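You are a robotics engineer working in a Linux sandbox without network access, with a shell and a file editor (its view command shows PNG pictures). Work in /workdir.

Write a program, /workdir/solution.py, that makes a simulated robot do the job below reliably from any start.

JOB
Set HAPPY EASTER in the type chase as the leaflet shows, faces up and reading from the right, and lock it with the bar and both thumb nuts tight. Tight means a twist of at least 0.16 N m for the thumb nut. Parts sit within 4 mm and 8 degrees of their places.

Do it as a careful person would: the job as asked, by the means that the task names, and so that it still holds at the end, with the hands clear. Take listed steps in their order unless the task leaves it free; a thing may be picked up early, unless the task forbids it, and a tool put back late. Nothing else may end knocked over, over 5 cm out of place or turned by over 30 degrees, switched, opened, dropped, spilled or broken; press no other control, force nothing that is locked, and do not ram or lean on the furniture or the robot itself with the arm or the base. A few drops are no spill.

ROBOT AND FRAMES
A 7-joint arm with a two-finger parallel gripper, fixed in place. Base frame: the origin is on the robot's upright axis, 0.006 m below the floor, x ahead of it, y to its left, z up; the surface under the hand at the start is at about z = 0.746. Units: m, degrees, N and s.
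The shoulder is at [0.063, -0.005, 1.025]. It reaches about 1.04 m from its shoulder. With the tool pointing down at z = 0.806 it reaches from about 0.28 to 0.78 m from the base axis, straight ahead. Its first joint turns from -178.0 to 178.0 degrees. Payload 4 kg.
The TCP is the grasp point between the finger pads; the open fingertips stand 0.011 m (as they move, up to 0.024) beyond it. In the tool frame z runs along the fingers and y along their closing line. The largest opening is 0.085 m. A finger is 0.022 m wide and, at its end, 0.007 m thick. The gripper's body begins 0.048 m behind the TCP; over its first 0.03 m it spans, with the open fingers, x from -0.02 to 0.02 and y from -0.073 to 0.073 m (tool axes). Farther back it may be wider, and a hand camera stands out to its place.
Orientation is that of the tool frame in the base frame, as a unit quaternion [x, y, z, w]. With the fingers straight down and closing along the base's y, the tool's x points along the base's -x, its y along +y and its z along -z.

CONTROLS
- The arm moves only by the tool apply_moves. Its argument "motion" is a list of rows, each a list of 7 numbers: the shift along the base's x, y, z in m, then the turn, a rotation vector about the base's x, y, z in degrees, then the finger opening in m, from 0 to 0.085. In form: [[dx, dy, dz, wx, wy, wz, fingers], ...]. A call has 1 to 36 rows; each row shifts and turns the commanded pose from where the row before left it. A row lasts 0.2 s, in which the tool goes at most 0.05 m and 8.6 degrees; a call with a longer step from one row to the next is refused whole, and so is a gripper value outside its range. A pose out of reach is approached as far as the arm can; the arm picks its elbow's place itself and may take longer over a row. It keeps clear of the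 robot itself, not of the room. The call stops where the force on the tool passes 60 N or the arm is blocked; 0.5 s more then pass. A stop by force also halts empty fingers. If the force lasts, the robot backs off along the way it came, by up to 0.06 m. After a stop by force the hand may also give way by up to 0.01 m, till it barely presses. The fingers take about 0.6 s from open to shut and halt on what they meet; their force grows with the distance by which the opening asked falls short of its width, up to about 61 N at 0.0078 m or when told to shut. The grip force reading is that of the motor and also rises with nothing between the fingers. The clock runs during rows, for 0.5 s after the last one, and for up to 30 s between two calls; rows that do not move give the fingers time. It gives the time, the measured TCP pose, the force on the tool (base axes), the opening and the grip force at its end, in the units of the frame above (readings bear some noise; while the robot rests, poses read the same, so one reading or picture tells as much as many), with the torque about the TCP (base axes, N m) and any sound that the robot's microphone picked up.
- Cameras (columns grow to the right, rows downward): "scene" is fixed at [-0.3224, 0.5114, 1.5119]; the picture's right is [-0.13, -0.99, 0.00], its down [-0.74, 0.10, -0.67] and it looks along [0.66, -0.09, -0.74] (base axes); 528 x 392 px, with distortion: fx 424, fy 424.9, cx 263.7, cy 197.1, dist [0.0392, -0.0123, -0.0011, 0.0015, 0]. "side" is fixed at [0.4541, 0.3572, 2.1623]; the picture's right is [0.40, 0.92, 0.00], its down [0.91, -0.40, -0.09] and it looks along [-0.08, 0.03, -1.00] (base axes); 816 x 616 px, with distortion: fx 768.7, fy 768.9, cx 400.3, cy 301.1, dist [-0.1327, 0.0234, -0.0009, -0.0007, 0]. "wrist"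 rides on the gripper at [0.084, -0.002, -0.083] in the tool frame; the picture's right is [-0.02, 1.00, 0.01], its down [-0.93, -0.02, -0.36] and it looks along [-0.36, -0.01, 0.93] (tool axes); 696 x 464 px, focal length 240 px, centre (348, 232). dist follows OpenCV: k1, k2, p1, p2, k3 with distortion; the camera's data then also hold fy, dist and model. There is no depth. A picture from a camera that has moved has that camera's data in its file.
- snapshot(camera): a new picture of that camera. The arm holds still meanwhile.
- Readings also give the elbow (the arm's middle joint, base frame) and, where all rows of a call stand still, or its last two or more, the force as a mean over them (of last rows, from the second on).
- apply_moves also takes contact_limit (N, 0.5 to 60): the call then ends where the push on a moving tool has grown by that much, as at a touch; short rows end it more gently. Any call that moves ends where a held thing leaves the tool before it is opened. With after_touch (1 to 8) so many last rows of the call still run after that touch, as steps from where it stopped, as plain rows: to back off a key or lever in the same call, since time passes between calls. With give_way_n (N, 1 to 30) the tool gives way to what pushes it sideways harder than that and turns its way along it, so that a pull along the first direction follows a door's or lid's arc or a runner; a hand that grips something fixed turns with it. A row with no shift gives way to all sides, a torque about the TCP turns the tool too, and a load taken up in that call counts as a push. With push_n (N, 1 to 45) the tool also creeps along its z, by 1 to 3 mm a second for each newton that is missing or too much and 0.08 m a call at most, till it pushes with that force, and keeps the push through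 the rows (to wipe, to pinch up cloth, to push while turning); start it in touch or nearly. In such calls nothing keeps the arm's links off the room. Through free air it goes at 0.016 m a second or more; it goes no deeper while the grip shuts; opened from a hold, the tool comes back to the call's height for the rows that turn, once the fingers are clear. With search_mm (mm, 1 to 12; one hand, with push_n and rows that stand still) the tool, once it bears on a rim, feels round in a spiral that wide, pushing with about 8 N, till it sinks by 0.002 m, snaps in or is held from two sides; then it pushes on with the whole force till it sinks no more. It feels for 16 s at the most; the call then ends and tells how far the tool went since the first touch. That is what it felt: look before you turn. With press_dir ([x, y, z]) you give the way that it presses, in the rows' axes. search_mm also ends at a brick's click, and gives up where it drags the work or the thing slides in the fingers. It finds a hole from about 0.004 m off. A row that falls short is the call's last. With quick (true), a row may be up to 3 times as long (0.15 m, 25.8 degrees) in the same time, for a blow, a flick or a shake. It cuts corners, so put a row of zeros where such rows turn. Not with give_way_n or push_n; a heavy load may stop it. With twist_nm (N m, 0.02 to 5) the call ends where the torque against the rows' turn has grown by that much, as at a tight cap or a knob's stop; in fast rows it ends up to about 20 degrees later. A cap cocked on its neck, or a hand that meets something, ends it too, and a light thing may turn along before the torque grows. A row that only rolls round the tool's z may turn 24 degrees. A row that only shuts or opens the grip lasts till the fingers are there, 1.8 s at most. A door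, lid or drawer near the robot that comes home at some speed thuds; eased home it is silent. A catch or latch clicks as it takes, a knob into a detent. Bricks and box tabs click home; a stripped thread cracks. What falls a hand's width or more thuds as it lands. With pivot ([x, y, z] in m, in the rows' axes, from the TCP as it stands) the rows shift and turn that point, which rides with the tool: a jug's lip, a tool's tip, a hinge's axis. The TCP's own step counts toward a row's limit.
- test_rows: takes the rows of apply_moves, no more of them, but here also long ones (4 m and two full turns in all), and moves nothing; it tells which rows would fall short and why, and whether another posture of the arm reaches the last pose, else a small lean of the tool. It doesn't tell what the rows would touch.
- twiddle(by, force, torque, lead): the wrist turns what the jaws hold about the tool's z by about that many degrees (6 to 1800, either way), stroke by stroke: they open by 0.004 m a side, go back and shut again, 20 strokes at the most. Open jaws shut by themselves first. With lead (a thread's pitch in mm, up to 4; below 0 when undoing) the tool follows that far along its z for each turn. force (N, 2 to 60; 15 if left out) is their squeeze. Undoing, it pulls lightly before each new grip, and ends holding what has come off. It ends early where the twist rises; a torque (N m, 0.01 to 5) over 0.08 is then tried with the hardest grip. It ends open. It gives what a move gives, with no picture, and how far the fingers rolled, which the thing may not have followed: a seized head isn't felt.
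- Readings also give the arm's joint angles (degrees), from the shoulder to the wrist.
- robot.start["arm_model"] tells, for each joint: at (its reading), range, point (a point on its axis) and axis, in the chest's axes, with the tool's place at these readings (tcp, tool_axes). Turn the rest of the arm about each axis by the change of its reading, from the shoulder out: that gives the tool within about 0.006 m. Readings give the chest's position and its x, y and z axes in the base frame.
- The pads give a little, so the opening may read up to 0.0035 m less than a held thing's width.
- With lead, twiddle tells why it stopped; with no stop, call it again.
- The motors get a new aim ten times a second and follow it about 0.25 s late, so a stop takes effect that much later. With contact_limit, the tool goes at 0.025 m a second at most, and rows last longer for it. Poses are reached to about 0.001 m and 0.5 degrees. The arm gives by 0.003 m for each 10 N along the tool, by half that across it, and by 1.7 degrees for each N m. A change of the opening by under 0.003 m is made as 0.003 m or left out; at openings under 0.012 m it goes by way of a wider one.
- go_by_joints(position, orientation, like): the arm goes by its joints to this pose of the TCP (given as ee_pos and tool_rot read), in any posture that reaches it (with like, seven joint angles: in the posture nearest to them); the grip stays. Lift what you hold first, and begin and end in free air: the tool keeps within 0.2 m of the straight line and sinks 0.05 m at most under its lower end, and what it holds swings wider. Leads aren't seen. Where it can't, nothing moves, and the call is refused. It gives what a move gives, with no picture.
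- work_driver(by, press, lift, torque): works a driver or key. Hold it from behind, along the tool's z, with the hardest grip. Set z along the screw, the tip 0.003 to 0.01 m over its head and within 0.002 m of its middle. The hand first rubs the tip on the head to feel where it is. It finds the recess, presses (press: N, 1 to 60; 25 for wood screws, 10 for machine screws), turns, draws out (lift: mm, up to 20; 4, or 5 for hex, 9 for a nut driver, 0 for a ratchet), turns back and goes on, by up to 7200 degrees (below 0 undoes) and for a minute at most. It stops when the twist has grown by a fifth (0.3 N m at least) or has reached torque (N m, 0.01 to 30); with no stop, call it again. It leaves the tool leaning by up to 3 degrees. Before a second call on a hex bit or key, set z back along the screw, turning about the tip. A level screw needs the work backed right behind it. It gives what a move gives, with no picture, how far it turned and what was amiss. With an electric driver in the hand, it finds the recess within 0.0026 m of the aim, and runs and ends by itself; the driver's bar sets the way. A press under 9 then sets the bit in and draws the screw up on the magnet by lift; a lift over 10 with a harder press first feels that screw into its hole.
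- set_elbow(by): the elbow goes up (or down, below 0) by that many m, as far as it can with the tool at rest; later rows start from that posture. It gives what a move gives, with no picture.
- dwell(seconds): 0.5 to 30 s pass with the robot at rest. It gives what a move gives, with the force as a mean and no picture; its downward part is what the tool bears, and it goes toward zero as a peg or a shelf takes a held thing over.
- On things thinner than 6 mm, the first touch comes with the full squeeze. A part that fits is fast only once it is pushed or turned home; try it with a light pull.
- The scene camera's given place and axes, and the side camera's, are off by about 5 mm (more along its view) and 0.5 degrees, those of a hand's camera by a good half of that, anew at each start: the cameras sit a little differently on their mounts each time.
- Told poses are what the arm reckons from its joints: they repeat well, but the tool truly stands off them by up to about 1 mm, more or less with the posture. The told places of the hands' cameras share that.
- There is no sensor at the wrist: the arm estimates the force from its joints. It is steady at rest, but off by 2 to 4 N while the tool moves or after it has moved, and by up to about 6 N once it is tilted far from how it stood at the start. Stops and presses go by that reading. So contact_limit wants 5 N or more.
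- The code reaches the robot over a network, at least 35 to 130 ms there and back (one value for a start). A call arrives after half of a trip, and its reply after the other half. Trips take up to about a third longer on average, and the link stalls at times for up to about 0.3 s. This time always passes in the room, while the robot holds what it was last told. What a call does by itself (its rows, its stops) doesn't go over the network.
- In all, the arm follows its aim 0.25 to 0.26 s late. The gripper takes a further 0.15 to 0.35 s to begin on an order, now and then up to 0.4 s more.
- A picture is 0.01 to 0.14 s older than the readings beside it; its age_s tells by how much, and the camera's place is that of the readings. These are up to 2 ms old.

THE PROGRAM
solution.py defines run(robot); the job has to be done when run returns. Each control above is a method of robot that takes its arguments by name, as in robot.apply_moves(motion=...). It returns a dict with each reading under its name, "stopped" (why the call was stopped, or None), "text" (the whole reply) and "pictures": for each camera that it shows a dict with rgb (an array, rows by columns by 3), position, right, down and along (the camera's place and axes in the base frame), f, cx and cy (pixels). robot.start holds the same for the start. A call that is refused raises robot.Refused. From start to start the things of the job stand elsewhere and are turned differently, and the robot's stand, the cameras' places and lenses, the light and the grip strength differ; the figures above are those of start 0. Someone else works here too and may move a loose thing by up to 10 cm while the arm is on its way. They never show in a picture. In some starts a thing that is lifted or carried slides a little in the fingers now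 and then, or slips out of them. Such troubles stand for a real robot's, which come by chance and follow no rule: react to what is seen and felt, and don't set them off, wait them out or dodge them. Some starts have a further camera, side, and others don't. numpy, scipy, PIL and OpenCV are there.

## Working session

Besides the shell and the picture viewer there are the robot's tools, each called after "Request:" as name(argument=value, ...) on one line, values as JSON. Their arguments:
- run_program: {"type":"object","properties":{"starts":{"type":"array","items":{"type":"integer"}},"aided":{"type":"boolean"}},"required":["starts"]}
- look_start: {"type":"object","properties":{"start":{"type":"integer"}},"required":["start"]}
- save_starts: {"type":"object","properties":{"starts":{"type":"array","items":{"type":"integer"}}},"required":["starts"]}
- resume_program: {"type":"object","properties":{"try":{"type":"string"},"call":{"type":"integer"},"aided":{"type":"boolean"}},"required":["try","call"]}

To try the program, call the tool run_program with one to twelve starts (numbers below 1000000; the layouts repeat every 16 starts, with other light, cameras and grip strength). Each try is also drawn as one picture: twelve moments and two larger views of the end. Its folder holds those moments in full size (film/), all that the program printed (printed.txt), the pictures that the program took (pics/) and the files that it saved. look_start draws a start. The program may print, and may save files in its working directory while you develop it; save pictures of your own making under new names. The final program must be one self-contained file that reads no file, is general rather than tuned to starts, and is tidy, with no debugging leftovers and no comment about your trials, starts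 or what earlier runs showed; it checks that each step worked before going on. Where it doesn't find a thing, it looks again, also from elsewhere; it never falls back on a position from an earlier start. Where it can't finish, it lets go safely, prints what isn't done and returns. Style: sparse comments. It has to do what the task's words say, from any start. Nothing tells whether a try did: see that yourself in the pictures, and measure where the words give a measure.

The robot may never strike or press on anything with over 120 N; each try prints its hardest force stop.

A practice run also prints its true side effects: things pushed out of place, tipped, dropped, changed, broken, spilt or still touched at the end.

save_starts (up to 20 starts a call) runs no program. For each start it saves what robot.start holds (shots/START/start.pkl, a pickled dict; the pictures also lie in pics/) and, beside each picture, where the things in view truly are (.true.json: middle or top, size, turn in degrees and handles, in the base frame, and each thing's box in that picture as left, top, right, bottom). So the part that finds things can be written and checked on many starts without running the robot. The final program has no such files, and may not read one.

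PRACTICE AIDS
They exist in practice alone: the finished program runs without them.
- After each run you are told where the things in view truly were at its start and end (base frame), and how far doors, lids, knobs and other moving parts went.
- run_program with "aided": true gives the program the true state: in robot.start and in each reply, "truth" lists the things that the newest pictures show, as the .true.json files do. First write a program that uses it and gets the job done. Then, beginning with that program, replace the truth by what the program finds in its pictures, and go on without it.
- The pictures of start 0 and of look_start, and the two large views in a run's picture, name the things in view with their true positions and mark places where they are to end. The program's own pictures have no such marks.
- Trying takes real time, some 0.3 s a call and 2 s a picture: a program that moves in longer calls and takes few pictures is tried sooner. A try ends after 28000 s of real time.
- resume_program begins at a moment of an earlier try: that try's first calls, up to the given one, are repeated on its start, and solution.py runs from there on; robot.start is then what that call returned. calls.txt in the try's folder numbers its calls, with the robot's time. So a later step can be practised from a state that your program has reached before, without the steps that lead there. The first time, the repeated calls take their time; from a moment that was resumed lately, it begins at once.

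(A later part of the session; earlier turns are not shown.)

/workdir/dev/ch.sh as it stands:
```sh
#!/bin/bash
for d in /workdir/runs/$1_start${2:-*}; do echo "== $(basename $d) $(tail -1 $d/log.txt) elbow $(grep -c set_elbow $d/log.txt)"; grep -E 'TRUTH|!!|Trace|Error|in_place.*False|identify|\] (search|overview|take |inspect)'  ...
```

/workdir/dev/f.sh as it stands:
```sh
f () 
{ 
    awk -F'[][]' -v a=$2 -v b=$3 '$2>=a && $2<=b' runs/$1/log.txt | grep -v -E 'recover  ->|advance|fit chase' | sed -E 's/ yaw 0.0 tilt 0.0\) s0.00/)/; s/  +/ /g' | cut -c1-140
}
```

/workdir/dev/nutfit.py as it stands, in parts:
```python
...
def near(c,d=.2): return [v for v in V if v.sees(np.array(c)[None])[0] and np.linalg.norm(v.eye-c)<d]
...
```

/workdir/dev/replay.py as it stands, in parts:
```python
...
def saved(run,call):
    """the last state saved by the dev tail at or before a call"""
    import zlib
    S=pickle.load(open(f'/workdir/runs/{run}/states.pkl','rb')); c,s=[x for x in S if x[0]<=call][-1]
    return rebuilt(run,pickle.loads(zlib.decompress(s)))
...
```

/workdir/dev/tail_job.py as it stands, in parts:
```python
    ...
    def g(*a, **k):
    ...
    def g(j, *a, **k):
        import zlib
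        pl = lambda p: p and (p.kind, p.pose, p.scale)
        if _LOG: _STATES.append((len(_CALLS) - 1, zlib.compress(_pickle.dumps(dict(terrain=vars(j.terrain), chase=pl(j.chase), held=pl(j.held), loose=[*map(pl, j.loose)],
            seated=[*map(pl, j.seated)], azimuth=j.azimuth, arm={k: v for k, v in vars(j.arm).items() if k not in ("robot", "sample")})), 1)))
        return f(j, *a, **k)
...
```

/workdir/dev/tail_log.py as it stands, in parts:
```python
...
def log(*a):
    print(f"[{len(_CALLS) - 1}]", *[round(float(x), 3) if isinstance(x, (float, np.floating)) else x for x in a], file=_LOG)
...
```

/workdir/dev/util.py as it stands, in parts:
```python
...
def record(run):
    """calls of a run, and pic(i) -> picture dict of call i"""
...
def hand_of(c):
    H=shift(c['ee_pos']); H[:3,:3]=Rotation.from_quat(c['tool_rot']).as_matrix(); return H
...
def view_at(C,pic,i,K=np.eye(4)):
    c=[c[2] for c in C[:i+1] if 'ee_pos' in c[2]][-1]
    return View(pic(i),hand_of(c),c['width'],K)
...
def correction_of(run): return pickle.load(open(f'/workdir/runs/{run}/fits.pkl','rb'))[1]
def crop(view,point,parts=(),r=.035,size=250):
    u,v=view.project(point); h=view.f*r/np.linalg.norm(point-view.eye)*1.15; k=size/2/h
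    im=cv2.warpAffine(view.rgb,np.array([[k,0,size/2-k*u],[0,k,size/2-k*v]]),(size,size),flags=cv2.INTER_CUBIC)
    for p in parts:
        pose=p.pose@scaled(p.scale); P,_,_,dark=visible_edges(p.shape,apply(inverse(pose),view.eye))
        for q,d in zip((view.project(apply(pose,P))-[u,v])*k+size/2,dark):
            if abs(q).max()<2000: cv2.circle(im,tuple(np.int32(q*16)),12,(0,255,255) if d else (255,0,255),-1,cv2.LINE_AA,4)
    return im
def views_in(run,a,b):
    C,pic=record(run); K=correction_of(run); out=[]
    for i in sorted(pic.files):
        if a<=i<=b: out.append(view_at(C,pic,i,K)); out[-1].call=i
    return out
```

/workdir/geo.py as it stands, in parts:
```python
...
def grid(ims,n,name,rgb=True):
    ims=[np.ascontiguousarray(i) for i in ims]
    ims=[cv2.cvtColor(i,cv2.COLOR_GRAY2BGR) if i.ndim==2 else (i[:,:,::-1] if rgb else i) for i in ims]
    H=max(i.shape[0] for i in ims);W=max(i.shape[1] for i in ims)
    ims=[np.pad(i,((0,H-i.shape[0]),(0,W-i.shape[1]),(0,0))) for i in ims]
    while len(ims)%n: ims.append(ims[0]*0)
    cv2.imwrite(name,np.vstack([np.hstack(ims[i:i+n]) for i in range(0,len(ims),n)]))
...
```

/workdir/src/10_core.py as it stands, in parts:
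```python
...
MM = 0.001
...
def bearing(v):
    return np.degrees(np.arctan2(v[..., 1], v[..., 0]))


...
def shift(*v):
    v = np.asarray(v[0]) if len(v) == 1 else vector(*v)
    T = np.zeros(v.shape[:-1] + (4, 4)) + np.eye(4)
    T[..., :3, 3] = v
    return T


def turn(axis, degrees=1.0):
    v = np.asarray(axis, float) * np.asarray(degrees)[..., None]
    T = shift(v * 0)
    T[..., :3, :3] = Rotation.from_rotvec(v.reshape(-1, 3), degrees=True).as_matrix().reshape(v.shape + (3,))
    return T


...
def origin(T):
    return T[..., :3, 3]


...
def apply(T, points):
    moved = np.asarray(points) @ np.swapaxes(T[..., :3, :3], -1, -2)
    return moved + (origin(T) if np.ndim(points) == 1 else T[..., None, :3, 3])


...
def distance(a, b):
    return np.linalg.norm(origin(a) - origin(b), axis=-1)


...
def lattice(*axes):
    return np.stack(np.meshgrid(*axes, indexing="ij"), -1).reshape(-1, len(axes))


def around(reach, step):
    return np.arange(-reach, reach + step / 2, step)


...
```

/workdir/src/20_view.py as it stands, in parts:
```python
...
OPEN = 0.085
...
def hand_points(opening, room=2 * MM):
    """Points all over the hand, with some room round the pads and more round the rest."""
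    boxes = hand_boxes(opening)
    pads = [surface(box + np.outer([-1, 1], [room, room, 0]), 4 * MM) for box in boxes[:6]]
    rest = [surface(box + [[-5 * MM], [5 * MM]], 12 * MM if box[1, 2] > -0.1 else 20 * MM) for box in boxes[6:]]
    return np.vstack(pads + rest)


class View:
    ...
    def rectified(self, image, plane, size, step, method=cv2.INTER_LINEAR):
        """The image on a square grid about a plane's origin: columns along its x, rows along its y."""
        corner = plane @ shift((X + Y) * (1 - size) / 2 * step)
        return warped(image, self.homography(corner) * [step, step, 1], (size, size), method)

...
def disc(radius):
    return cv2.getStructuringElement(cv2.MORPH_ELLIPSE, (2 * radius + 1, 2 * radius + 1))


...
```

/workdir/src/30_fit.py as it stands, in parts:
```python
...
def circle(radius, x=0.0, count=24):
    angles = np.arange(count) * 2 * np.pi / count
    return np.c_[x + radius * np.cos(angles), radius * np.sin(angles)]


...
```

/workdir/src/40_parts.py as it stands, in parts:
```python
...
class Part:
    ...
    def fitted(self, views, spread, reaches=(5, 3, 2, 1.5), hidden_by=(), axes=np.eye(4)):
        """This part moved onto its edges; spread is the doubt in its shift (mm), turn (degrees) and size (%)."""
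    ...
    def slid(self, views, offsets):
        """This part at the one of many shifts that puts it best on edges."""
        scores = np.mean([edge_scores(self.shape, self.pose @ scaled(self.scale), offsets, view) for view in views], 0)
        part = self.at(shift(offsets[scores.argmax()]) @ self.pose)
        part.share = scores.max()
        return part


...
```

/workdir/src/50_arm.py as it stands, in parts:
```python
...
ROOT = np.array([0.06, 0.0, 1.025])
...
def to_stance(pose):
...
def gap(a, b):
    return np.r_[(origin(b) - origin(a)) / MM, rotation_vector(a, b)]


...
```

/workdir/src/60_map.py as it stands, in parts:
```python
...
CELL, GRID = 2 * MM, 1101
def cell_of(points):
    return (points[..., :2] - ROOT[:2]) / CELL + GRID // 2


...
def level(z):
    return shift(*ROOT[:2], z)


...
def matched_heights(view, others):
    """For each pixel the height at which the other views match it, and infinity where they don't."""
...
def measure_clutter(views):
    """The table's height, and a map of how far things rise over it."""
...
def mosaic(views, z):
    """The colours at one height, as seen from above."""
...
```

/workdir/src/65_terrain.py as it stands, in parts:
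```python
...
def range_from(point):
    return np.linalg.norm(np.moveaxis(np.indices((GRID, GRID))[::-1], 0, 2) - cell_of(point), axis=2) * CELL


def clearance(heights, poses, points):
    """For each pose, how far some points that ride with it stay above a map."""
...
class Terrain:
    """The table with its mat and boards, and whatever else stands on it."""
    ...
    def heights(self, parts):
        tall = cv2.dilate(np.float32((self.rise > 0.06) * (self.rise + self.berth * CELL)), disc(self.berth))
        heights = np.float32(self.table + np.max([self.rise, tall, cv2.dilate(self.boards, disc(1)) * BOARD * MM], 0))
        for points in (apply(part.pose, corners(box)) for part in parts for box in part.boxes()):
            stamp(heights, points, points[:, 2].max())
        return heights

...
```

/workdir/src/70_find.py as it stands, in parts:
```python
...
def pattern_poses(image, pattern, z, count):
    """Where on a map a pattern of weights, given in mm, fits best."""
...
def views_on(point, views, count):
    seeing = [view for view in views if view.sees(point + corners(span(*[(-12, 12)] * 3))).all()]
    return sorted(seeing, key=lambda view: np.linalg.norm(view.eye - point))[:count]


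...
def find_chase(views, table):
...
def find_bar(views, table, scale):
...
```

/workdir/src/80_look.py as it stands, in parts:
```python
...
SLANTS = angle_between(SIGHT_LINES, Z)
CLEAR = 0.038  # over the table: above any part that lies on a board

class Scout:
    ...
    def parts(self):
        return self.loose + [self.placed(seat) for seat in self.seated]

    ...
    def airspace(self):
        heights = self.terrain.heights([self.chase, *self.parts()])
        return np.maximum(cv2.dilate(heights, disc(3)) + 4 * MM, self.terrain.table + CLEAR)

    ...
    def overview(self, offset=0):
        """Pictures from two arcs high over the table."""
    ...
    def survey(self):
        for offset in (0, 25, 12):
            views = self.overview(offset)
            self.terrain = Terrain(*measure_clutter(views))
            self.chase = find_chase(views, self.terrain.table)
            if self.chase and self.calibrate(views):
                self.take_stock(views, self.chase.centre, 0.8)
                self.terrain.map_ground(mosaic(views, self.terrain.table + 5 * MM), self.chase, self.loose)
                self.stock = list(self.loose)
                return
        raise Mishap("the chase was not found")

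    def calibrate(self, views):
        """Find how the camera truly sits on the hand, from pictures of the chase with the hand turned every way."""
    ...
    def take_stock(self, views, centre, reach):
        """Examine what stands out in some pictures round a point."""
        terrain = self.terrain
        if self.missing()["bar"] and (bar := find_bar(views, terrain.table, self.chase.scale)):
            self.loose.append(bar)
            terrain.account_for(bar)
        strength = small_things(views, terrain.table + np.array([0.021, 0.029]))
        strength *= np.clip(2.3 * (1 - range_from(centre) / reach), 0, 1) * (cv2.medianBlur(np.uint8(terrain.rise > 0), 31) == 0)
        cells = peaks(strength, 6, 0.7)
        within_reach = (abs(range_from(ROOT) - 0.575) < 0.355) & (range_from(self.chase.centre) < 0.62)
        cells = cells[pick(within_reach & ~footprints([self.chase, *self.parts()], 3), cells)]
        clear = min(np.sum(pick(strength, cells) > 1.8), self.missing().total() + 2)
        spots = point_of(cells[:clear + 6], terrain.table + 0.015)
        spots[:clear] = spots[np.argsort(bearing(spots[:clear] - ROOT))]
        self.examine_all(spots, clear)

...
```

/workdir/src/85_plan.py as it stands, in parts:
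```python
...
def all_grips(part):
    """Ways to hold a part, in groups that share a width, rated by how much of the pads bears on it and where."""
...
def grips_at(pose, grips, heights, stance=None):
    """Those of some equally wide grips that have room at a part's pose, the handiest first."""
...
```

Request:
run_program(starts=[19,20,22,26], aided=true)

```text
start 19: the program ran to its end; ended at 2284 s after 1023 calls; force stops 0; side effects: none; picture: runs/026_start19/film.png
truly, at the start (base frame, m): type chase middle [0.371, 0.375, 0.754], turned -103.0 degrees; daisy ornament block middle [0.309, 0.624, 0.752], turned 58.0 degrees; letter h block middle [0.653, 0.205, 0.752], turned 61.0 degrees; letter a block middle [0.193, 0.433, 0.752], turned 17.0 degrees; letter p block middle [0.053, 0.605, 0.759], turned -41.0 degrees; letter p block middle [0.569, 0.25, 0.759], turned 100.0 degrees; letter y block middle [0.506, 0.087, 0.759], turned -156.0 degrees; daisy ornament block middle [0.418, 0.193, 0.759], turned 153.0 degrees; letter e block middle [-0.007, 0.521, 0.752], turned -42.0 degrees; letter a block middle [0.612, 0.29, 0.752], turned 72.0 degrees; letter s block middle [0.234, 0.715, 0.752], turned -32.0 degrees; letter t block middle [0.492, 0.028, 0.759], turned -153.0 degrees; letter e block middle [0.157, 0.4, 0.752], turned -77.0 degrees; letter r block middle [0.224, 0.493, 0.759], turned -51.0 degrees; egg ornament block middle [0.329, 0.576, 0.752], turned -79.0 degrees; lock bar middle [0.524, 0.208, 0.754], turned 142.0 degrees
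truly, at the end (base frame, m): type chase middle [0.371, 0.375, 0.754], turned -103.0 degrees; daisy ornament block middle [0.309, 0.624, 0.752], turned 58.0 degrees; letter h block middle [0.653, 0.205, 0.752], turned 61.0 degrees; letter a block middle [0.193, 0.433, 0.752], turned 17.0 degrees; letter p block middle [0.053, 0.605, 0.759], turned -41.0 degrees; letter p block middle [0.569, 0.25, 0.759], turned 100.0 degrees; letter y block middle [0.506, 0.087, 0.759], turned -156.0 degrees; daisy ornament block middle [0.418, 0.193, 0.759], turned 153.0 degrees; letter e block middle [-0.007, 0.521, 0.752], turned -42.0 degrees; letter a block middle [0.612, 0.29, 0.752], turned 72.0 degrees; letter s block middle [0.234, 0.715, 0.752], turned -32.0 degrees; letter t block middle [0.492, 0.028, 0.759], turned -153.0 degrees; letter e block middle [0.157, 0.4, 0.752], turned -77.0 degrees; letter r block middle [0.224, 0.493, 0.759], turned -51.0 degrees; egg ornament block middle [0.329, 0.576, 0.752], turned -79.0 degrees; lock bar middle [0.382, 0.386, 0.766], turned 76.0 degrees
Stopped: bar: it was not found. Not in place: bar, daisy, daisy, H, A, A, P, P, Y, E, E, S, T, R, egg, nut, nut.

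start 20: the program ran to its end; ended at 325 s after 181 calls; force stops 0; side effects: none; picture: runs/026_start20/film.png
truly, at the start (base frame, m): type chase middle [0.434, 0.377, 0.745], turned -52.0 degrees; daisy ornament block middle [0.08, 0.437, 0.743], turned 59.0 degrees; letter h block middle [0.259, 0.554, 0.751], turned 166.0 degrees; letter a block middle [0.483, 0.193, 0.751], turned -125.0 degrees; letter p block middle [0.247, 0.719, 0.743], turned 9.0 degrees; letter p block middle [0.224, 0.459, 0.751], turned -168.0 degrees; letter y block middle [0.339, 0.474, 0.743], turned 46.0 degrees; daisy ornament block middle [0.601, -0.006, 0.751], turned -19.0 degrees; letter e block middle [0.097, 0.542, 0.751], turned -178.0 degrees; letter a block middle [0.403, 0.072, 0.743], turned 140.0 degrees; letter s block middle [0.283, 0.417, 0.743], turned 122.0 degrees; letter t block middle [0.353, 0.13, 0.743], turned 113.0 degrees; letter e block middle [0.156, 0.657, 0.751], turned -65.0 degrees; letter r block middle [0.692, 0.207, 0.743], turned 34.0 degrees; egg ornament block middle [0.505, 0.137, 0.751], turned -147.0 degrees; lock bar middle [0.632, 0.151, 0.745], turned 135.0 degrees
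truly, at the end (base frame, m): type chase middle [0.434, 0.377, 0.745], turned -52.0 degrees; daisy ornament block middle [0.08, 0.437, 0.743], turned 59.0 degrees; letter h block middle [0.259, 0.554, 0.751], turned 166.0 degrees; letter a block middle [0.483, 0.193, 0.751], turned -125.0 degrees; letter p block middle [0.247, 0.719, 0.743], turned 9.0 degrees; letter p block middle [0.224, 0.459, 0.751], turned -168.0 degrees; letter y block middle [0.339, 0.474, 0.743], turned 46.0 degrees; daisy ornament block middle [0.601, -0.006, 0.751], turned -19.0 degrees; letter e block middle [0.097, 0.542, 0.751], turned -178.0 degrees; letter a block middle [0.403, 0.072, 0.743], turned 140.0 degrees; letter s block middle [0.283, 0.417, 0.743], turned 122.0 degrees; letter t block middle [0.353, 0.13, 0.743], turned 113.0 degrees; letter e block middle [0.156, 0.657, 0.751], turned -65.0 degrees; letter r block middle [0.692, 0.207, 0.743], turned 34.0 degrees; egg ornament block middle [0.505, 0.137, 0.751], turned -147.0 degrees; lock bar middle [0.328, 0.289, 0.738], turned 140.0 degrees
solution.py:145: RuntimeWarning: invalid value encountered in sqrt
  return np.sqrt(0.0572 ** 2 - (opening / 2 - 0.006) ** 2) - 0.0332
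Stopped: bar: there is no way to take it and set it down. Not in place: bar, daisy, daisy, H, A, A, P, P, Y, E, E, S, T, R, egg, nut, nut.

start 22: the program ran to its end; ended at 3842 s after 2031 calls; force stops 1, the hardest at 70 N; side effects: none; picture: runs/026_start22/film.png
truly, at the start (base frame, m): type chase middle [0.342, 0.38, 0.762], turned 44.0 degrees; daisy ornament block middle [0.208, 0.416, 0.756], turned 6.0 degrees; letter h block middle [0.4, 0.104, 0.76], turned 49.0 degrees; letter a block middle [0.017, 0.637, 0.758], turned -45.0 degrees; letter p block middle [0.232, 0.506, 0.768], turned 33.0 degrees; letter p block middle [0.695, 0.262, 0.76], turned 100.0 degrees; letter y block middle [0.562, 0.124, 0.768], turned -12.0 degrees; daisy ornament block middle [0.349, 0.156, 0.76], turned -142.0 degrees; letter e block middle [0.247, 0.627, 0.76], turned 165.0 degrees; letter a block middle [0.473, 0.212, 0.768], turned 85.0 degrees; letter s block middle [0.015, 0.433, 0.76], turned -137.0 degrees; letter t block middle [0.143, 0.449, 0.768], turned 56.0 degrees; letter e block middle [0.176, 0.706, 0.76], turned 41.0 degrees; letter r block middle [0.569, 0.382, 0.76], turned -146.0 degrees; egg ornament block middle [0.008, 0.583, 0.768], turned 102.0 degrees; lock bar middle [0.604, 0.26, 0.762], turned -53.0 degrees
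truly, at the end (base frame, m): type chase middle [0.342, 0.381, 0.762], turned 43.0 degrees; daisy ornament block middle [0.284, 0.361, 0.765], turned -137.0 degrees; letter h block middle [0.353, 0.427, 0.765], turned 43.0 degrees; letter a block middle [0.387, 0.389, 0.765], turned 43.0 degrees; letter p block middle [0.325, 0.399, 0.765], turned 43.0 degrees; letter p block middle [0.311, 0.386, 0.765], turned 43.0 degrees; letter y block middle [0.297, 0.374, 0.765], turned 43.0 degrees; daisy ornament block middle [0.367, 0.439, 0.765], turned -137.0 degrees; letter e block middle [0.347, 0.351, 0.765], turned 43.0 degrees; letter a block middle [0.339, 0.413, 0.765], turned 43.0 degrees; letter s block middle [0.374, 0.376, 0.765], turned 43.0 degrees; letter t block middle [0.36, 0.364, 0.765], turned 43.0 degrees; letter e block middle [0.401, 0.402, 0.765], turned 43.0 degrees; letter r block middle [0.334, 0.338, 0.765], turned 43.0 degrees; egg ornament block middle [0.318, 0.326, 0.765], turned 43.0 degrees; lock bar middle [0.341, 0.381, 0.759], turned -137.0 degrees
HAPPY EASTER is set and both nuts are tight.

start 26: the program ran to its end; ended at 3899 s after 2161 calls; force stops 0; side effects: none; picture: runs/026_start26/film.png
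truly, at the start (base frame, m): type chase middle [0.434, -0.034, 0.745], turned 9.0 degrees; daisy ornament block middle [0.637, 0.263, 0.743], turned 162.0 degrees; letter h block middle [0.523, 0.193, 0.751], turned -11.0 degrees; letter a block middle [0.506, -0.297, 0.751], turned 131.0 degrees; letter p block middle [0.31, 0.157, 0.743], turned -36.0 degrees; letter p block middle [0.381, -0.173, 0.751], turned 23.0 degrees; letter y block middle [0.5, -0.185, 0.751], turned 135.0 degrees; daisy ornament block middle [0.403, 0.36, 0.751], turned 53.0 degrees; letter e block middle [0.439, -0.253, 0.751], turned -51.0 degrees; letter a block middle [0.292, -0.178, 0.743], turned 82.0 degrees; letter s block middle [0.464, 0.123, 0.743], turned -17.0 degrees; letter t block middle [0.432, -0.327, 0.751], turned 66.0 degrees; letter e block middle [0.328, 0.323, 0.743], turned -76.0 degrees; letter r block middle [0.381, 0.144, 0.751], turned 129.0 degrees; egg ornament block middle [0.618, 0.354, 0.743], turned -161.0 degrees; lock bar middle [0.584, -0.226, 0.738], turned 80.0 degrees
truly, at the end (base frame, m): type chase middle [0.436, -0.031, 0.745], turned 8.0 degrees; daisy ornament block middle [0.484, -0.002, 0.748], turned 8.0 degrees; letter h block middle [0.468, -0.004, 0.748], turned 8.0 degrees; letter a block middle [0.449, -0.007, 0.748], turned 8.0 degrees; letter p block middle [0.432, -0.009, 0.748], turned 8.0 degrees; letter p block middle [0.415, -0.011, 0.748], turned 8.0 degrees; letter y block middle [0.398, -0.014, 0.748], turned 8.0 degrees; daisy ornament block middle [0.381, -0.016, 0.748], turned 8.0 degrees; letter e block middle [0.49, -0.047, 0.748], turned 8.0 degrees; letter a block middle [0.473, -0.049, 0.748], turned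 8.0 degrees; letter s block middle [0.456, -0.051, 0.748], turned 8.0 degrees; letter t block middle [0.44, -0.053, 0.748], turned 8.0 degrees; letter e block middle [0.423, -0.056, 0.748], turned 8.0 degrees; letter r block middle [0.407, -0.058, 0.748], turned 8.0 degrees; egg ornament block middle [0.389, -0.06, 0.748], turned 8.0 degrees; lock bar middle [0.435, -0.031, 0.743], turned -172.0 degrees
HAPPY EASTER is set and both nuts are tight.
```

```bash
cd /workdir && . dev/f.sh; grep -h TRUTH runs/026_start{19,20}/log.txt | sed -E "s/'name.*'yaw'//; s/, 'foot.*//"; f 026_start20 130 181 | grep -v -E 'fit|held' | head -14; for s in 22 26; do grep -E '!!|force' runs/026_start$s/log.txt | grep -v -E 'dropped|no place to look|recover +it slipped' | sed -E 's/ yaw 0.0 tilt 0.0\) s0.00/)/; s/\([-0-9. ]+ yaw [-0-9.]+/(/; s/grip\(.*\)//' | cut -c1-150; echo; done; for s in 22 26; do echo $(grep -c '\] overview' runs/026_start$s/log.txt) $(tail -1 runs/026_start$s/log.txt); done; python3 -m dev.pic 026_start19 158; cp v/a.jpg v/b.jpg;  python3 -m dev.pic 026_start20 181; python3 -c "
import cv2,numpy as np
cv2.imwrite('v/a.jpg',cv2.resize(np.hstack([cv2.imread('v/b.jpg'),cv2.imread('v/a.jpg')]),None,fx=.7,fy=.7,interpolation=cv2.INTER_AREA))"
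```

```text
[127] TRUTH bar [-14.   9.  21.] {: 76.0, 'tilt': 70
[136] TRUTH bar [ 19. -12.  19.] {: 126.0, 'tilt': 28
[136] TRUTH bar [ 19. -12. 19.] {'name': 'lock bar', 'centre': [0.435, 0.354, 0.756], 'size': [0.206, 0.022, 0.011], 'yaw': 126.0, 'tilt': 2
[136] take_stock [433 376 748] 0.1 -> None ({}, ['N', 'B'])
[136] take bar(436.8 353.6 750.8 yaw 126.1 tilt 26.0) s0.80 grip(c55 w22 r14 lean23) t=217
[142] !! take bar(436.8 353.6 750.8 yaw 126.1 tilt 26.0) s0.80 grip(c55 w22 r14 lean23) it slid in the fingers
[144] set_down [ 34 406 762 -75 -8 28] t=247
[159] search [320 294 746] 0.22 t=268
[171] identify [446 222 746] False -> None 
[171] identify [438 258 746] False -> None 
[171] identify [452 194 746] False -> None 
[171] take_stock [320 294 746] 0.22 -> None ({'bar': 1}, ['N', 'B'])
[171] search_chase t=295
[171] find_chase_again t=295
[181] take_stock [434 376 748] 0.1 -> None ({}, ['N', 'B'])
[181] !! install bar(0.0 0.0 0.0) bar: there is no way to take it and set it down
[268] !! set_down [ 64 500 783 -34 -24  16] it slid in the fingers
[647] !! look_at [892 198 762] stopped in row 19: the arm was blocked (hand on something outside); the commanded pose is now the measured one
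[648]    apply_moves [] row 4: the force on the tool passed its limit at 70 N (the readings are from after the stop) [3.9, 2.3, -5.2] 
[648] !! look_at [892 198 762] stopped in row 4: the force on the tool passed its limit at 70 N (the readings are from after the stop); the commanded 
[704] !! take P( tilt 77.6) s0.82  it slid in the fingers
[746] !! lower [ 57 455 792 166   0   0] 0.004092 it does not go down into its place
[937] !! take block( tilt 42.0) s0.78  it slid in the fingers
[1477] !! look_at [-42 210 762] a pose is out of reach
[1524] !! set_down [ 67 479 778 -67  16 -40] it slid in the fingers
[1638] !! advance nut(102.3 0.0 12.3) nut( tilt 0.0) s0.78 test: let go on the stud

[313] !! set_down [-12 491 759  82  -4 -37] it slid in the fingers
[544] !! take block( tilt 180.0) s0.84  it slid in the fingers
[576] !! take P( tilt 0.0) s0.94  it is not where it was
[937] !! take block( tilt 90.0) s0.83  it slid in the fingers
[1404] !! set_down [-16 479 758  66  20  48] it slid in the fingers
[1475] !! take nut( tilt 90.0) s0.72  the fingers did not close on it
[1496] !! take nut( tilt 90.0) s0.77  it slid in the fingers
[1515] !! set_down [  4 540 760 -92  -2 -52] it slid in the fingers
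[1559] !! put_in nut(92.5 0.0 11.1) test: let go on the stud
[1760] !! set_down [-16 492 757 106 -17  57] it slid in the fingers
[1960] !! take nut( tilt 0.0) s0.82  it slid in the fingers
[1964] !! set_down [   8  541  764 -109  -11  -31] it slid in the fingers

4 [2031] real 3642.531 cpu 785.743
4 [2161] real 3758.99 cpu 730.373
```

View /workdir/v/a.jpg

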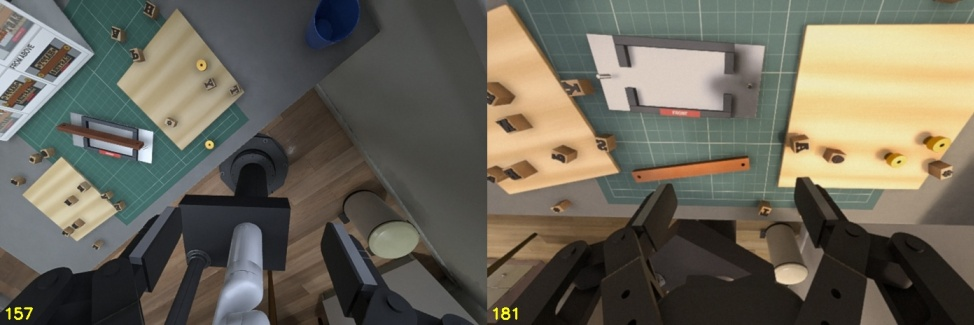

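```bash
cd /workdir; cat > /tmp/t.py <<'E'
import sys; sys.path.insert(0,'/workdir')
from dev.replay import *
run='026_start22'; j=saved(run,647); C,pic=record(run); p=np.array([.892,.198,.762])
for i in range(643,653):
    c=C[i]
    print(i,c[0],*( (np.int32(to_stance(hand_of(c[2]))*[1,1000,1000,1,1,1]),c[2]['force'],np.int32(c[2]['joint angles']),len(c[1].get('motion',[]))) if 'ee_pos' in c[2] else ()))
V=views_in(run,3,47); H=j.airspace(); hand=hand_of(C[647][2]); m=origin(hand)
a,b=cm(V,j.terrain.table,m,130),hm(j,H,m,130)
for q in apply(hand,hand_points(OPEN))[::9]:
    u,v=(cell_of(q)-np.int32(cell_of(m))+130)*380/260; cv2.circle(b,(int(u),int(380-v)),1,(255,255,255),-1)
print(clearance(H,hand[None],hand_points(OPEN)),clearance(j.terrain.table+j.terrain.rise,hand[None],hand_points(OPEN)))
k=[i for i in pic.files if 640<i<656]; print(k)
grid([a,b,*[cv2.resize(pic(i)['rgb'],(570,380))[:,95:475] for i in k[2:3]]],3,'v/a.jpg')
E
python3 /tmp/t.py
```

```text
643 apply_moves [  8 858 827 125  33   2] [-1.7, 0.8, -1.6] [  0  69 -23  40  25  39 116] 11
644 snapshot
645 apply_moves [  9 823 837 153  33   2] [-0.9, 0.0, -2.1] [ -1  63 -26  53  34  33 136] 8
646 snapshot
647 apply_moves [  5 858 852  41  36   1] [-5.2, 2.5, -2.6] [ 3 64 -5 45  4 33 39] 19
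648 apply_moves [  6 822 861  43  31   4] [3.9, 2.3, -5.2] [  0  60 -10  49   4  38  44] 20
649 apply_moves [ 15 750 821   4  18   0] [-0.9, -0.2, -1.3] [15 59  1 54 -2 47  6] 8
650 snapshot
651 apply_moves [ 27 743 839  -6  17  -2] [-0.5, -0.4, -2.6] [30 57  3 53  0 50 -6] 8
652 snapshot
[0.0325] [0.0705]
[642, 644, 646, 650, 652, 654]
```

View /workdir/v/a.jpg

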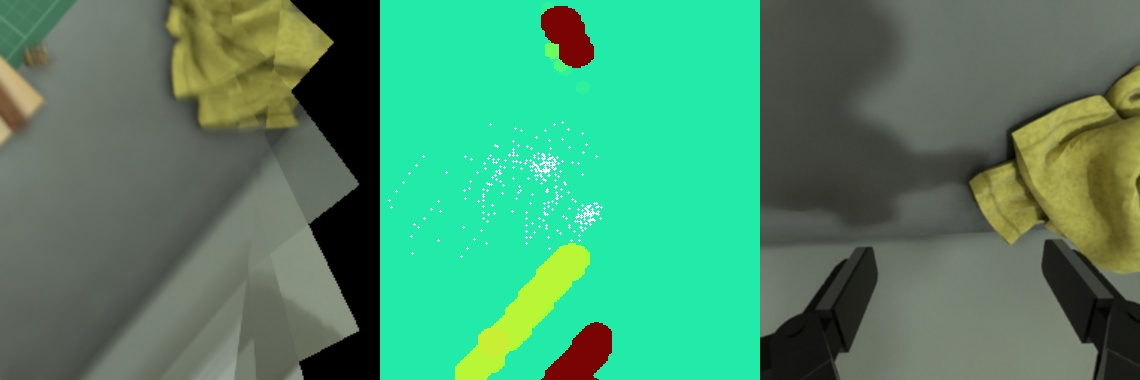

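```bash
cd /workdir && cat >> dev/util.py <<'E'
LAYOUTS=['022_start128','024_start17','023_start18','026_start19','026_start20','023_start21','026_start22','020_start119','020_start120','020_start121','026_start26',*['022_start%d'%s for s in range(123,128)]]
E
cat > /tmp/t.py <<'E'
import sys; sys.path.insert(0,'/workdir')
from dev.replay import *
from multiprocessing import Pool
def one(run):
    C,pic=record(run); V=[view_at(C,pic,i) for i in sorted(pic.files)[2:24]]
    S=pickle.load(open(f'runs/{run}/states.pkl','rb')); j=saved(run,S[1][0]); table=j.terrain.table
    views=[v.halved for v in V]; nearby=[sorted(views,key=lambda o:distance(v.pose,o.pose))[1:] for v in views]
    M=[matched_heights(v,o[:4]) for v,o in zip(views,nearby)]
    marks=sum(np.int32(abs(v.rectified(m,level(table),GRID//3,3*CELL,cv2.INTER_NEAREST)-table)<.012) for v,m in zip(views,M))
    seen=sum(np.int32(v.rectified(v.free,level(table),GRID//3,3*CELL,cv2.INTER_NEAREST)) for v in views)
    hands=np.array([hand_of(c[2]) for c in C[50:] if 'ee_pos' in c[2]])
    return dict(mos=np.uint8(mosaic(V,table)),marks=marks,seen=seen,rise=np.float16(j.terrain.rise),chase=j.chase.centre,parts=np.array([p.centre for p in j.loose]),hands=hands,az=j.azimuth)
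if __name__=='__main__':
    pickle.dump(Pool(2).map(one,LAYOUTS),open('/tmp/lay.pkl','wb'))
E
time python3 /tmp/t.py; cat > /tmp/u.py <<'E'
import sys; sys.path.insert(0,'/workdir')
from dev.replay import *
ims=[]
for n,d in enumerate(pickle.load(open('/tmp/lay.pkl','rb'))):
    im=d['mos'].copy(); m=cv2.resize(np.uint8(d['marks']>=4),(GRID,GRID),interpolation=0)
    cv2.drawContours(im,cv2.findContours(np.uint8(d['rise']>.05),0,1)[0],-1,(255,0,0),3)
    cv2.drawContours(im,cv2.findContours(m,0,1)[0],-1,(0,255,255),2)
    cv2.polylines(im,[cv2.convexHull(np.int32(cell_of(apply(d['hands'],hand_points(OPEN)[::9]).reshape(-1,3))))],True,(255,255,0),3)
    M=cv2.getRotationMatrix2D((550,550),d['az']-90,1)
    im=cv2.resize(cv2.warpAffine(im,M,(GRID,GRID))[::-1][30:560,70:1030],None,fx=.36,fy=.36,interpolation=cv2.INTER_AREA); cv2.putText(im,str(n),(3,15),0,.5,(255,255,255)); ims.append(im)
grid(ims,4,'v/a.jpg')
E
python3 /tmp/u.py
```

```text
real	1m44.265s
user	3m20.660s
sys	0m5.158s
```

View /workdir/v/a.jpg

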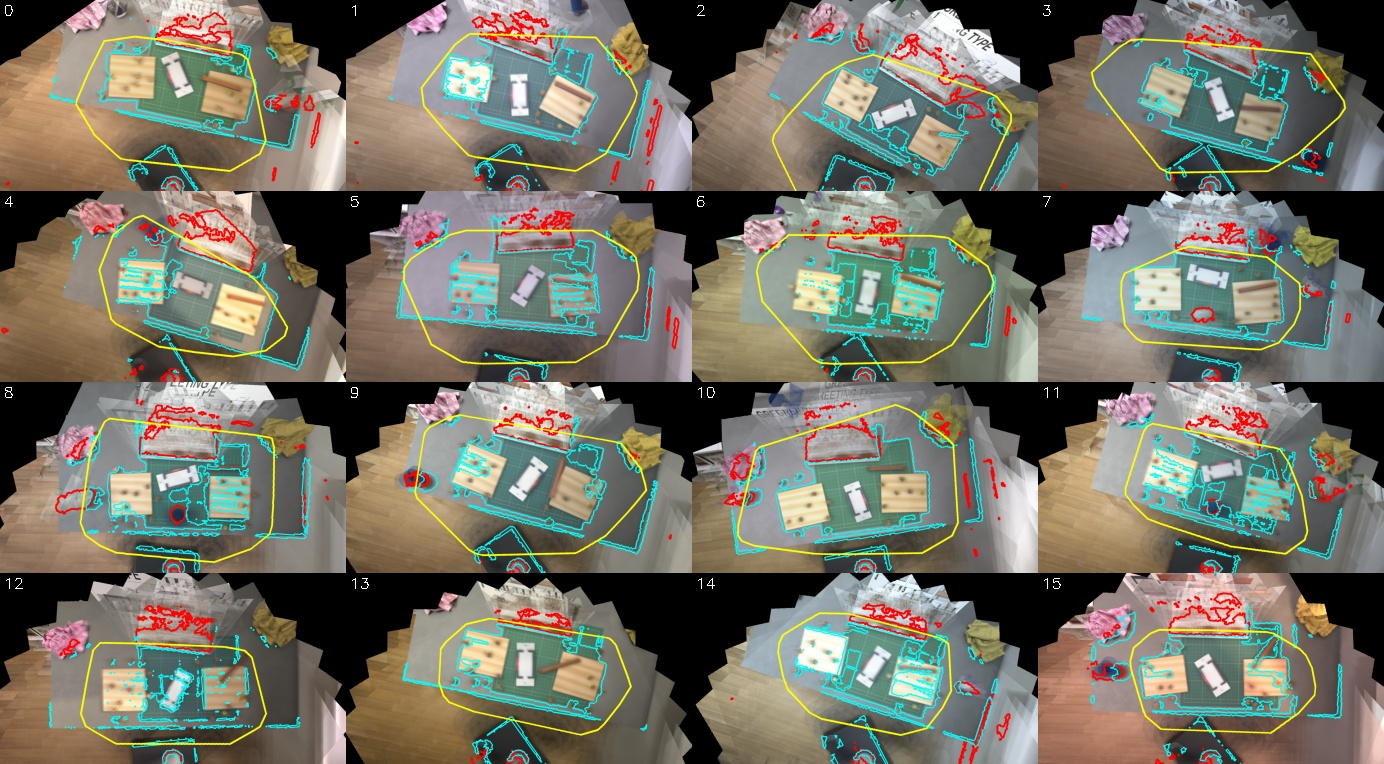

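```bash
cd /workdir && python3 - <<'E'
import sys; sys.path.insert(0,'/workdir')
from dev.ed import *
sub('80','''        for offset in (0, 25, 12):
            views = self.overview(offset)
            self.terrain = Terrain(*measure_clutter(views))
            self.chase = find_chase(views, self.terrain.table)
            if self.chase and self.calibrate(views):
''','''        for offset in (0, 8, -15):
            views = self.overview(offset)
            table, rise = measure_clutter(views)
            self.chase = find_chase(views, table)
            if not self.chase:
                continue
            self.terrain = Terrain(table, np.maximum(rise, 0.28 * (range_from(self.chase.centre) > WORK_AREA)))
            if self.calibrate(views):
''','''        within_reach = (abs(range_from(ROOT) - 0.575) < 0.355) & (range_from(self.chase.centre) < 0.62)
''','''        within_reach = (range_from(ROOT) > 0.22) & (range_from(ROOT) < 0.93)
''','''CLEAR = 0.038''','''WORK_AREA = 0.58  # the hand stays this near the chase, since plain walls don't show on the map
CLEAR = 0.038''')
E
cat > /tmp/t.py <<'E'
import sys; sys.path.insert(0,'/workdir')
from dev.replay import *
run='026_start20'; j=saved(run,181); table=j.terrain.table; scale=j.chase.scale; p=np.array([.328,.289,.738])
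def pattern(x, y):
    return (x < 108 * scale) & (y < 9), (x < 128 * scale) & (y < 30) & ((y > 18) | (x > 117 * scale))
ims=[]
for a,b in((150,159),(172,181)):
    V=views_in(run,a,b); b=find_bar(V,table,scale); print(len(V),b and (np.round((b.centre-p)/MM),b.share,b.tilt,bearing(b.pose[:3,0])))
    colours=mosaic(V,table+.016); red=cv2.morphologyEx(np.log((colours[..., 0] + 20) / (colours[..., 1] + 20)), cv2.MORPH_TOPHAT, disc(10))
    print([(np.round((origin(q)-p)[:2]/MM),bearing(q[:3,0])) for q in pattern_poses(np.minimum(red,.15),pattern,table,4)])
    ims+=[cm(V,table+.016,p,100)]
H=j.terrain.heights([j.chase,*j.parts()]); ims.append(hm(j,H,p,100)); grid(ims,3,'v/a.jpg')
print([ (len(g),len(grips_at(b.pose,g,H))) for g in all_grips(b)])
E
python3 /tmp/t.py; . dev/f.sh; f 026_start20 136 150 | tail -n +3
```

```text
5 None
[(array([ 0., -3.]), np.float64(140.0)), (array([230., 267.]), np.float64(119.99999999999999)), (array([204., 303.]), np.float64(128.0)), (array([ 50., 107.]), np.float64(119.99999999999999))]
5 (array([280., 317.,  12.]), np.float64(0.7516778523489933), np.float64(10.177697227573606), np.float64(122.63883229423469))
[(array([4., 1.]), np.float64(140.0)), (array([ 184., -145.]), np.float64(124.0)), (array([242., 377.]), np.float64(119.99999999999999)), (array([272., 325.]), np.float64(119.99999999999999))]
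[(1043, 0), (1043, 0), (0, 0), (0, 0)]
[136] take bar(436.8 353.6 750.8 yaw 126.1 tilt 26.0) s0.80 grip(c55 w22 r14 lean23) t=217
[138] fit bar ok s0.95 [-0.3 1.3 -0. 0.3 -0.1 -0. ]
[142] held bar s0.73 [ 0.4 0.3 7.9 0.1 15.4 -1.2] w22.1
[142] !! take bar(436.8 353.6 750.8 yaw 126.1 tilt 26.0) s0.80 grip(c55 w22 r14 lean23) it slid in the fingers
[144] held bar s0.80 [ 0.6 0.1 10.7 0.1 -8.1 0.4] w22.1
[144] set_down [ 34 406 762 -75 -8 28] t=247
[146] held bar s0.90 [-0.2 -0.1 -0.1 -0. -0. -0.1] w22.1
```

View /workdir/v/a.jpg

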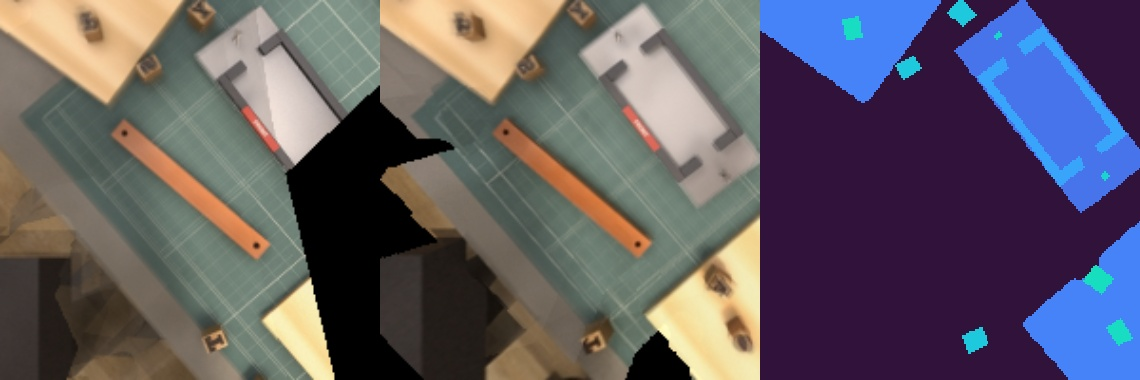

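```bash
cd /workdir && cat > /tmp/t.py <<'E'
import sys; sys.path.insert(0,'/workdir')
from dev.replay import *
run='026_start20'; j=saved(run,181); table=j.terrain.table; scale=j.chase.scale; p=np.array([.328,.289,.738]); ims=[]
for a,b in((150,159),(172,181)):
    V=views_in(run,a,b); pose=shift(.328,.286,table+.004)@turn(Z,140); near=views_on(p,V,8)
    offsets = lattice(around(10, 2.5), around(8, 2), range(-6, 22, 3)) * MM @ pose[:3, :3].T
    W=lattice((0, 25, -25), (0, 4, -4), around(3, 1.5))
    G=[Part("bar", pose @ turn(way), scale).slid(near, offsets) for way in W]
    for i in [*np.argsort([-g.share for g in G])[:4],2]:
        f=G[i].fitted(near, [4, 4, 4, 8, 4, 2], (6, 5, 4, 3, 2, 1.5)); print(W[i],round(G[i].share,2),np.round((G[i].centre-p)/MM),round(f.share,2),np.round((f.centre-p)/MM),round(f.tilt))
    f=Part('bar',shift(.328,.289,table)@turn(Z,140),scale).fitted(near, [4, 4, 4, 8, 4, 2], (6, 5, 4, 3, 2, 1.5)); print(f.share,np.round((f.centre-p)/MM),[round(f.fitted([v],[.3]*3+[0]*3,(2,1.5)).share,2) for v in near])
    ims+=[crop(v,p,[f],.1,380) for v in near[:2]]
grid(ims[:3],3,'v/a.jpg')
E
python3 /tmp/t.py
```

```text
[0. 0. 0.] 0.73 [ 0. -3.  0.] 0.72 [ 0. -2. -0.] 3
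[ 0. -4.  0.] 0.71 [ 2. -2. -3.] 0.72 [ 0. -2. -0.] 3
[0. 4. 0.] 0.68 [-2. -1.  3.] 0.72 [ 0. -2. -0.] 3
[ 0.   0.  -1.5] 0.66 [ 0. -3.  0.] 0.72 [ 0. -2. -0.] 3
[0. 0. 0.] 0.73 [ 0. -3.  0.] 0.72 [ 0. -2. -0.] 3
0.7228786251342643 [ 0. -2. -0.] [np.float64(0.92), np.float64(0.55), np.float64(0.67), np.float64(0.56), np.float64(0.98)]
[0. 0. 0.] 0.75 [-2. -1.  0.] 0.69 [-1. -3. -2.] 7
[0.  4.  1.5] 0.73 [-2. -1. -3.] 0.67 [-1. -2. -1.] 4
[ 0.   0.  -1.5] 0.73 [-2. -1. -3.] 0.7 [-2. -3. -2.] 8
[ 0.  -4.  -1.5] 0.71 [ 0. -3. -3.] 0.7 [-2. -3. -2.] 8
[0. 0. 0.] 0.75 [-2. -1.  0.] 0.69 [-1. -3. -2.] 7
0.6487455197132617 [-1. -3. -2.] [np.float64(0.52), np.float64(0.68), np.float64(0.93), np.float64(0.7)]
```

View /workdir/v/a.jpg

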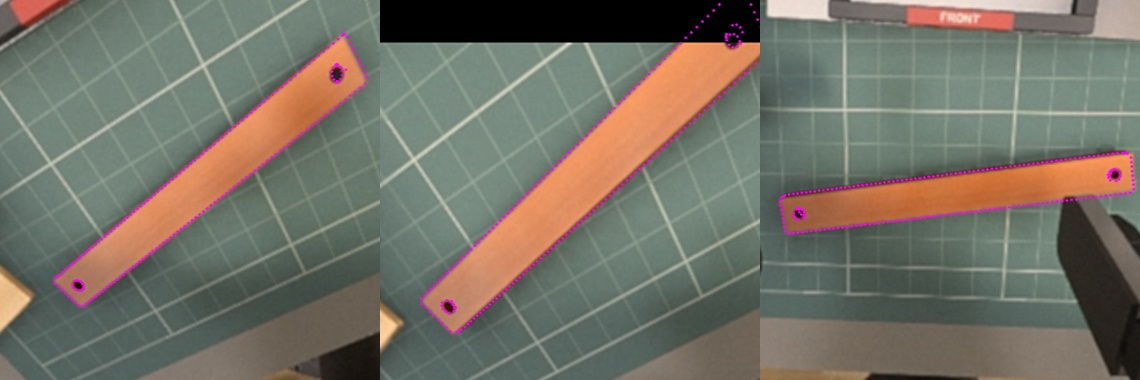

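```bash
cd /workdir && cat > /tmp/t.py <<'E'
import sys; sys.path.insert(0,'/workdir')
from dev.replay import *
run='026_start20'; j=saved(run,181); C,pic=record(run)
print(gap(np.eye(4),correction_of(run)))
for v in views_in(run,48,66)+views_in(run,150,159)+views_in(run,172,181):
    f=j.chase.fitted([v],[3,3,0,0,0,1],(6,4,3,2,1.5)); c=[c[2] for c in C[:v.call] if 'ee_pos' in c[2]][-1]
    print(v.call,np.round(gap(j.chase.pose,f.pose)[[0,1,5]],1),round(f.share,2),np.int32(c['joint angles']),pic(v.call).get('age_s'),round(np.linalg.norm(v.eye-j.chase.centre),2))
E
python3 /tmp/t.py
```

```text
[ 2.182  -0.6327  2.6025  0.3219 -0.014  -0.0727]
50 [-0.   0.2  0.1] 0.74 [ 17  40 -30 100  26  46   0] 0.031 0.16
53 [-0.9  0.7  0.1] 0.79 [ 29  53 -20  67  17  77  55] 0.046 0.16
55 [-0.8  0.2 -0. ] 0.69 [ 27  59 -37  61  34  68 118] 0.045 0.16
57 [-0.4  0.5 -0.1] 0.83 [ 21  50 -42  85  47  46 101] 0.051 0.16
59 [-0.4  0.2  0. ] 0.7 [ 31  46 -15  79  12  71  11] 0.05 0.16
61 [-0.6  0.  -0. ] 0.7 [ 50  43   3  86  -3  50 -60] 0.049 0.16
63 [-0.3  0.4  0. ] 0.73 [  63   57   21   62  -19   78 -132] 0.035 0.16
65 [-0.3  0.2 -0. ] 0.74 [  67   48   23   77  -20   58 -130] 0.044 0.16
151 [-0.2 -0.1  0. ] 0.89 [ 60  31   5  93  -3  55 -94] 0.022 0.24
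153 [ 0.4 -0.3  0.2] 0.9 [ 67  16  -1 127  20  20 -69] 0.048 0.27
155 [ 0.2 -0.6  0.1] 0.76 [ 74  12   1 134  23  18 -76] 0.034 0.29
157 [-0.2 -0.6  0.1] 0.44 [ 34  10 -11 127   3  41 -30] 0.023 0.29
159 [ 0.1 -0.3  0. ] 0.93 [ 33  16 -10 119   4  44 -28] 0.053 0.27
173 [-0.4 -0.1 -0. ] 0.8 [ 51  42   0  71   0  65 -65] 0.023 0.24
175 [ 0.  -0.3  0. ] 0.86 [ 58  29  -2 104  11  29 -54] 0.022 0.24
177 [ 0.2  0.1 -0. ] 0.82 [ 42  19 -12 124  19  19 -25] 0.032 0.24
179 [-0.1  0.1  0. ] 0.82 [ 28  19 -17 125  16  18 -13] 0.041 0.24
181 [-0.1  0.2  0. ] 0.75 [ 22  32 -21  95  13  55  -3] 0.051 0.24
```

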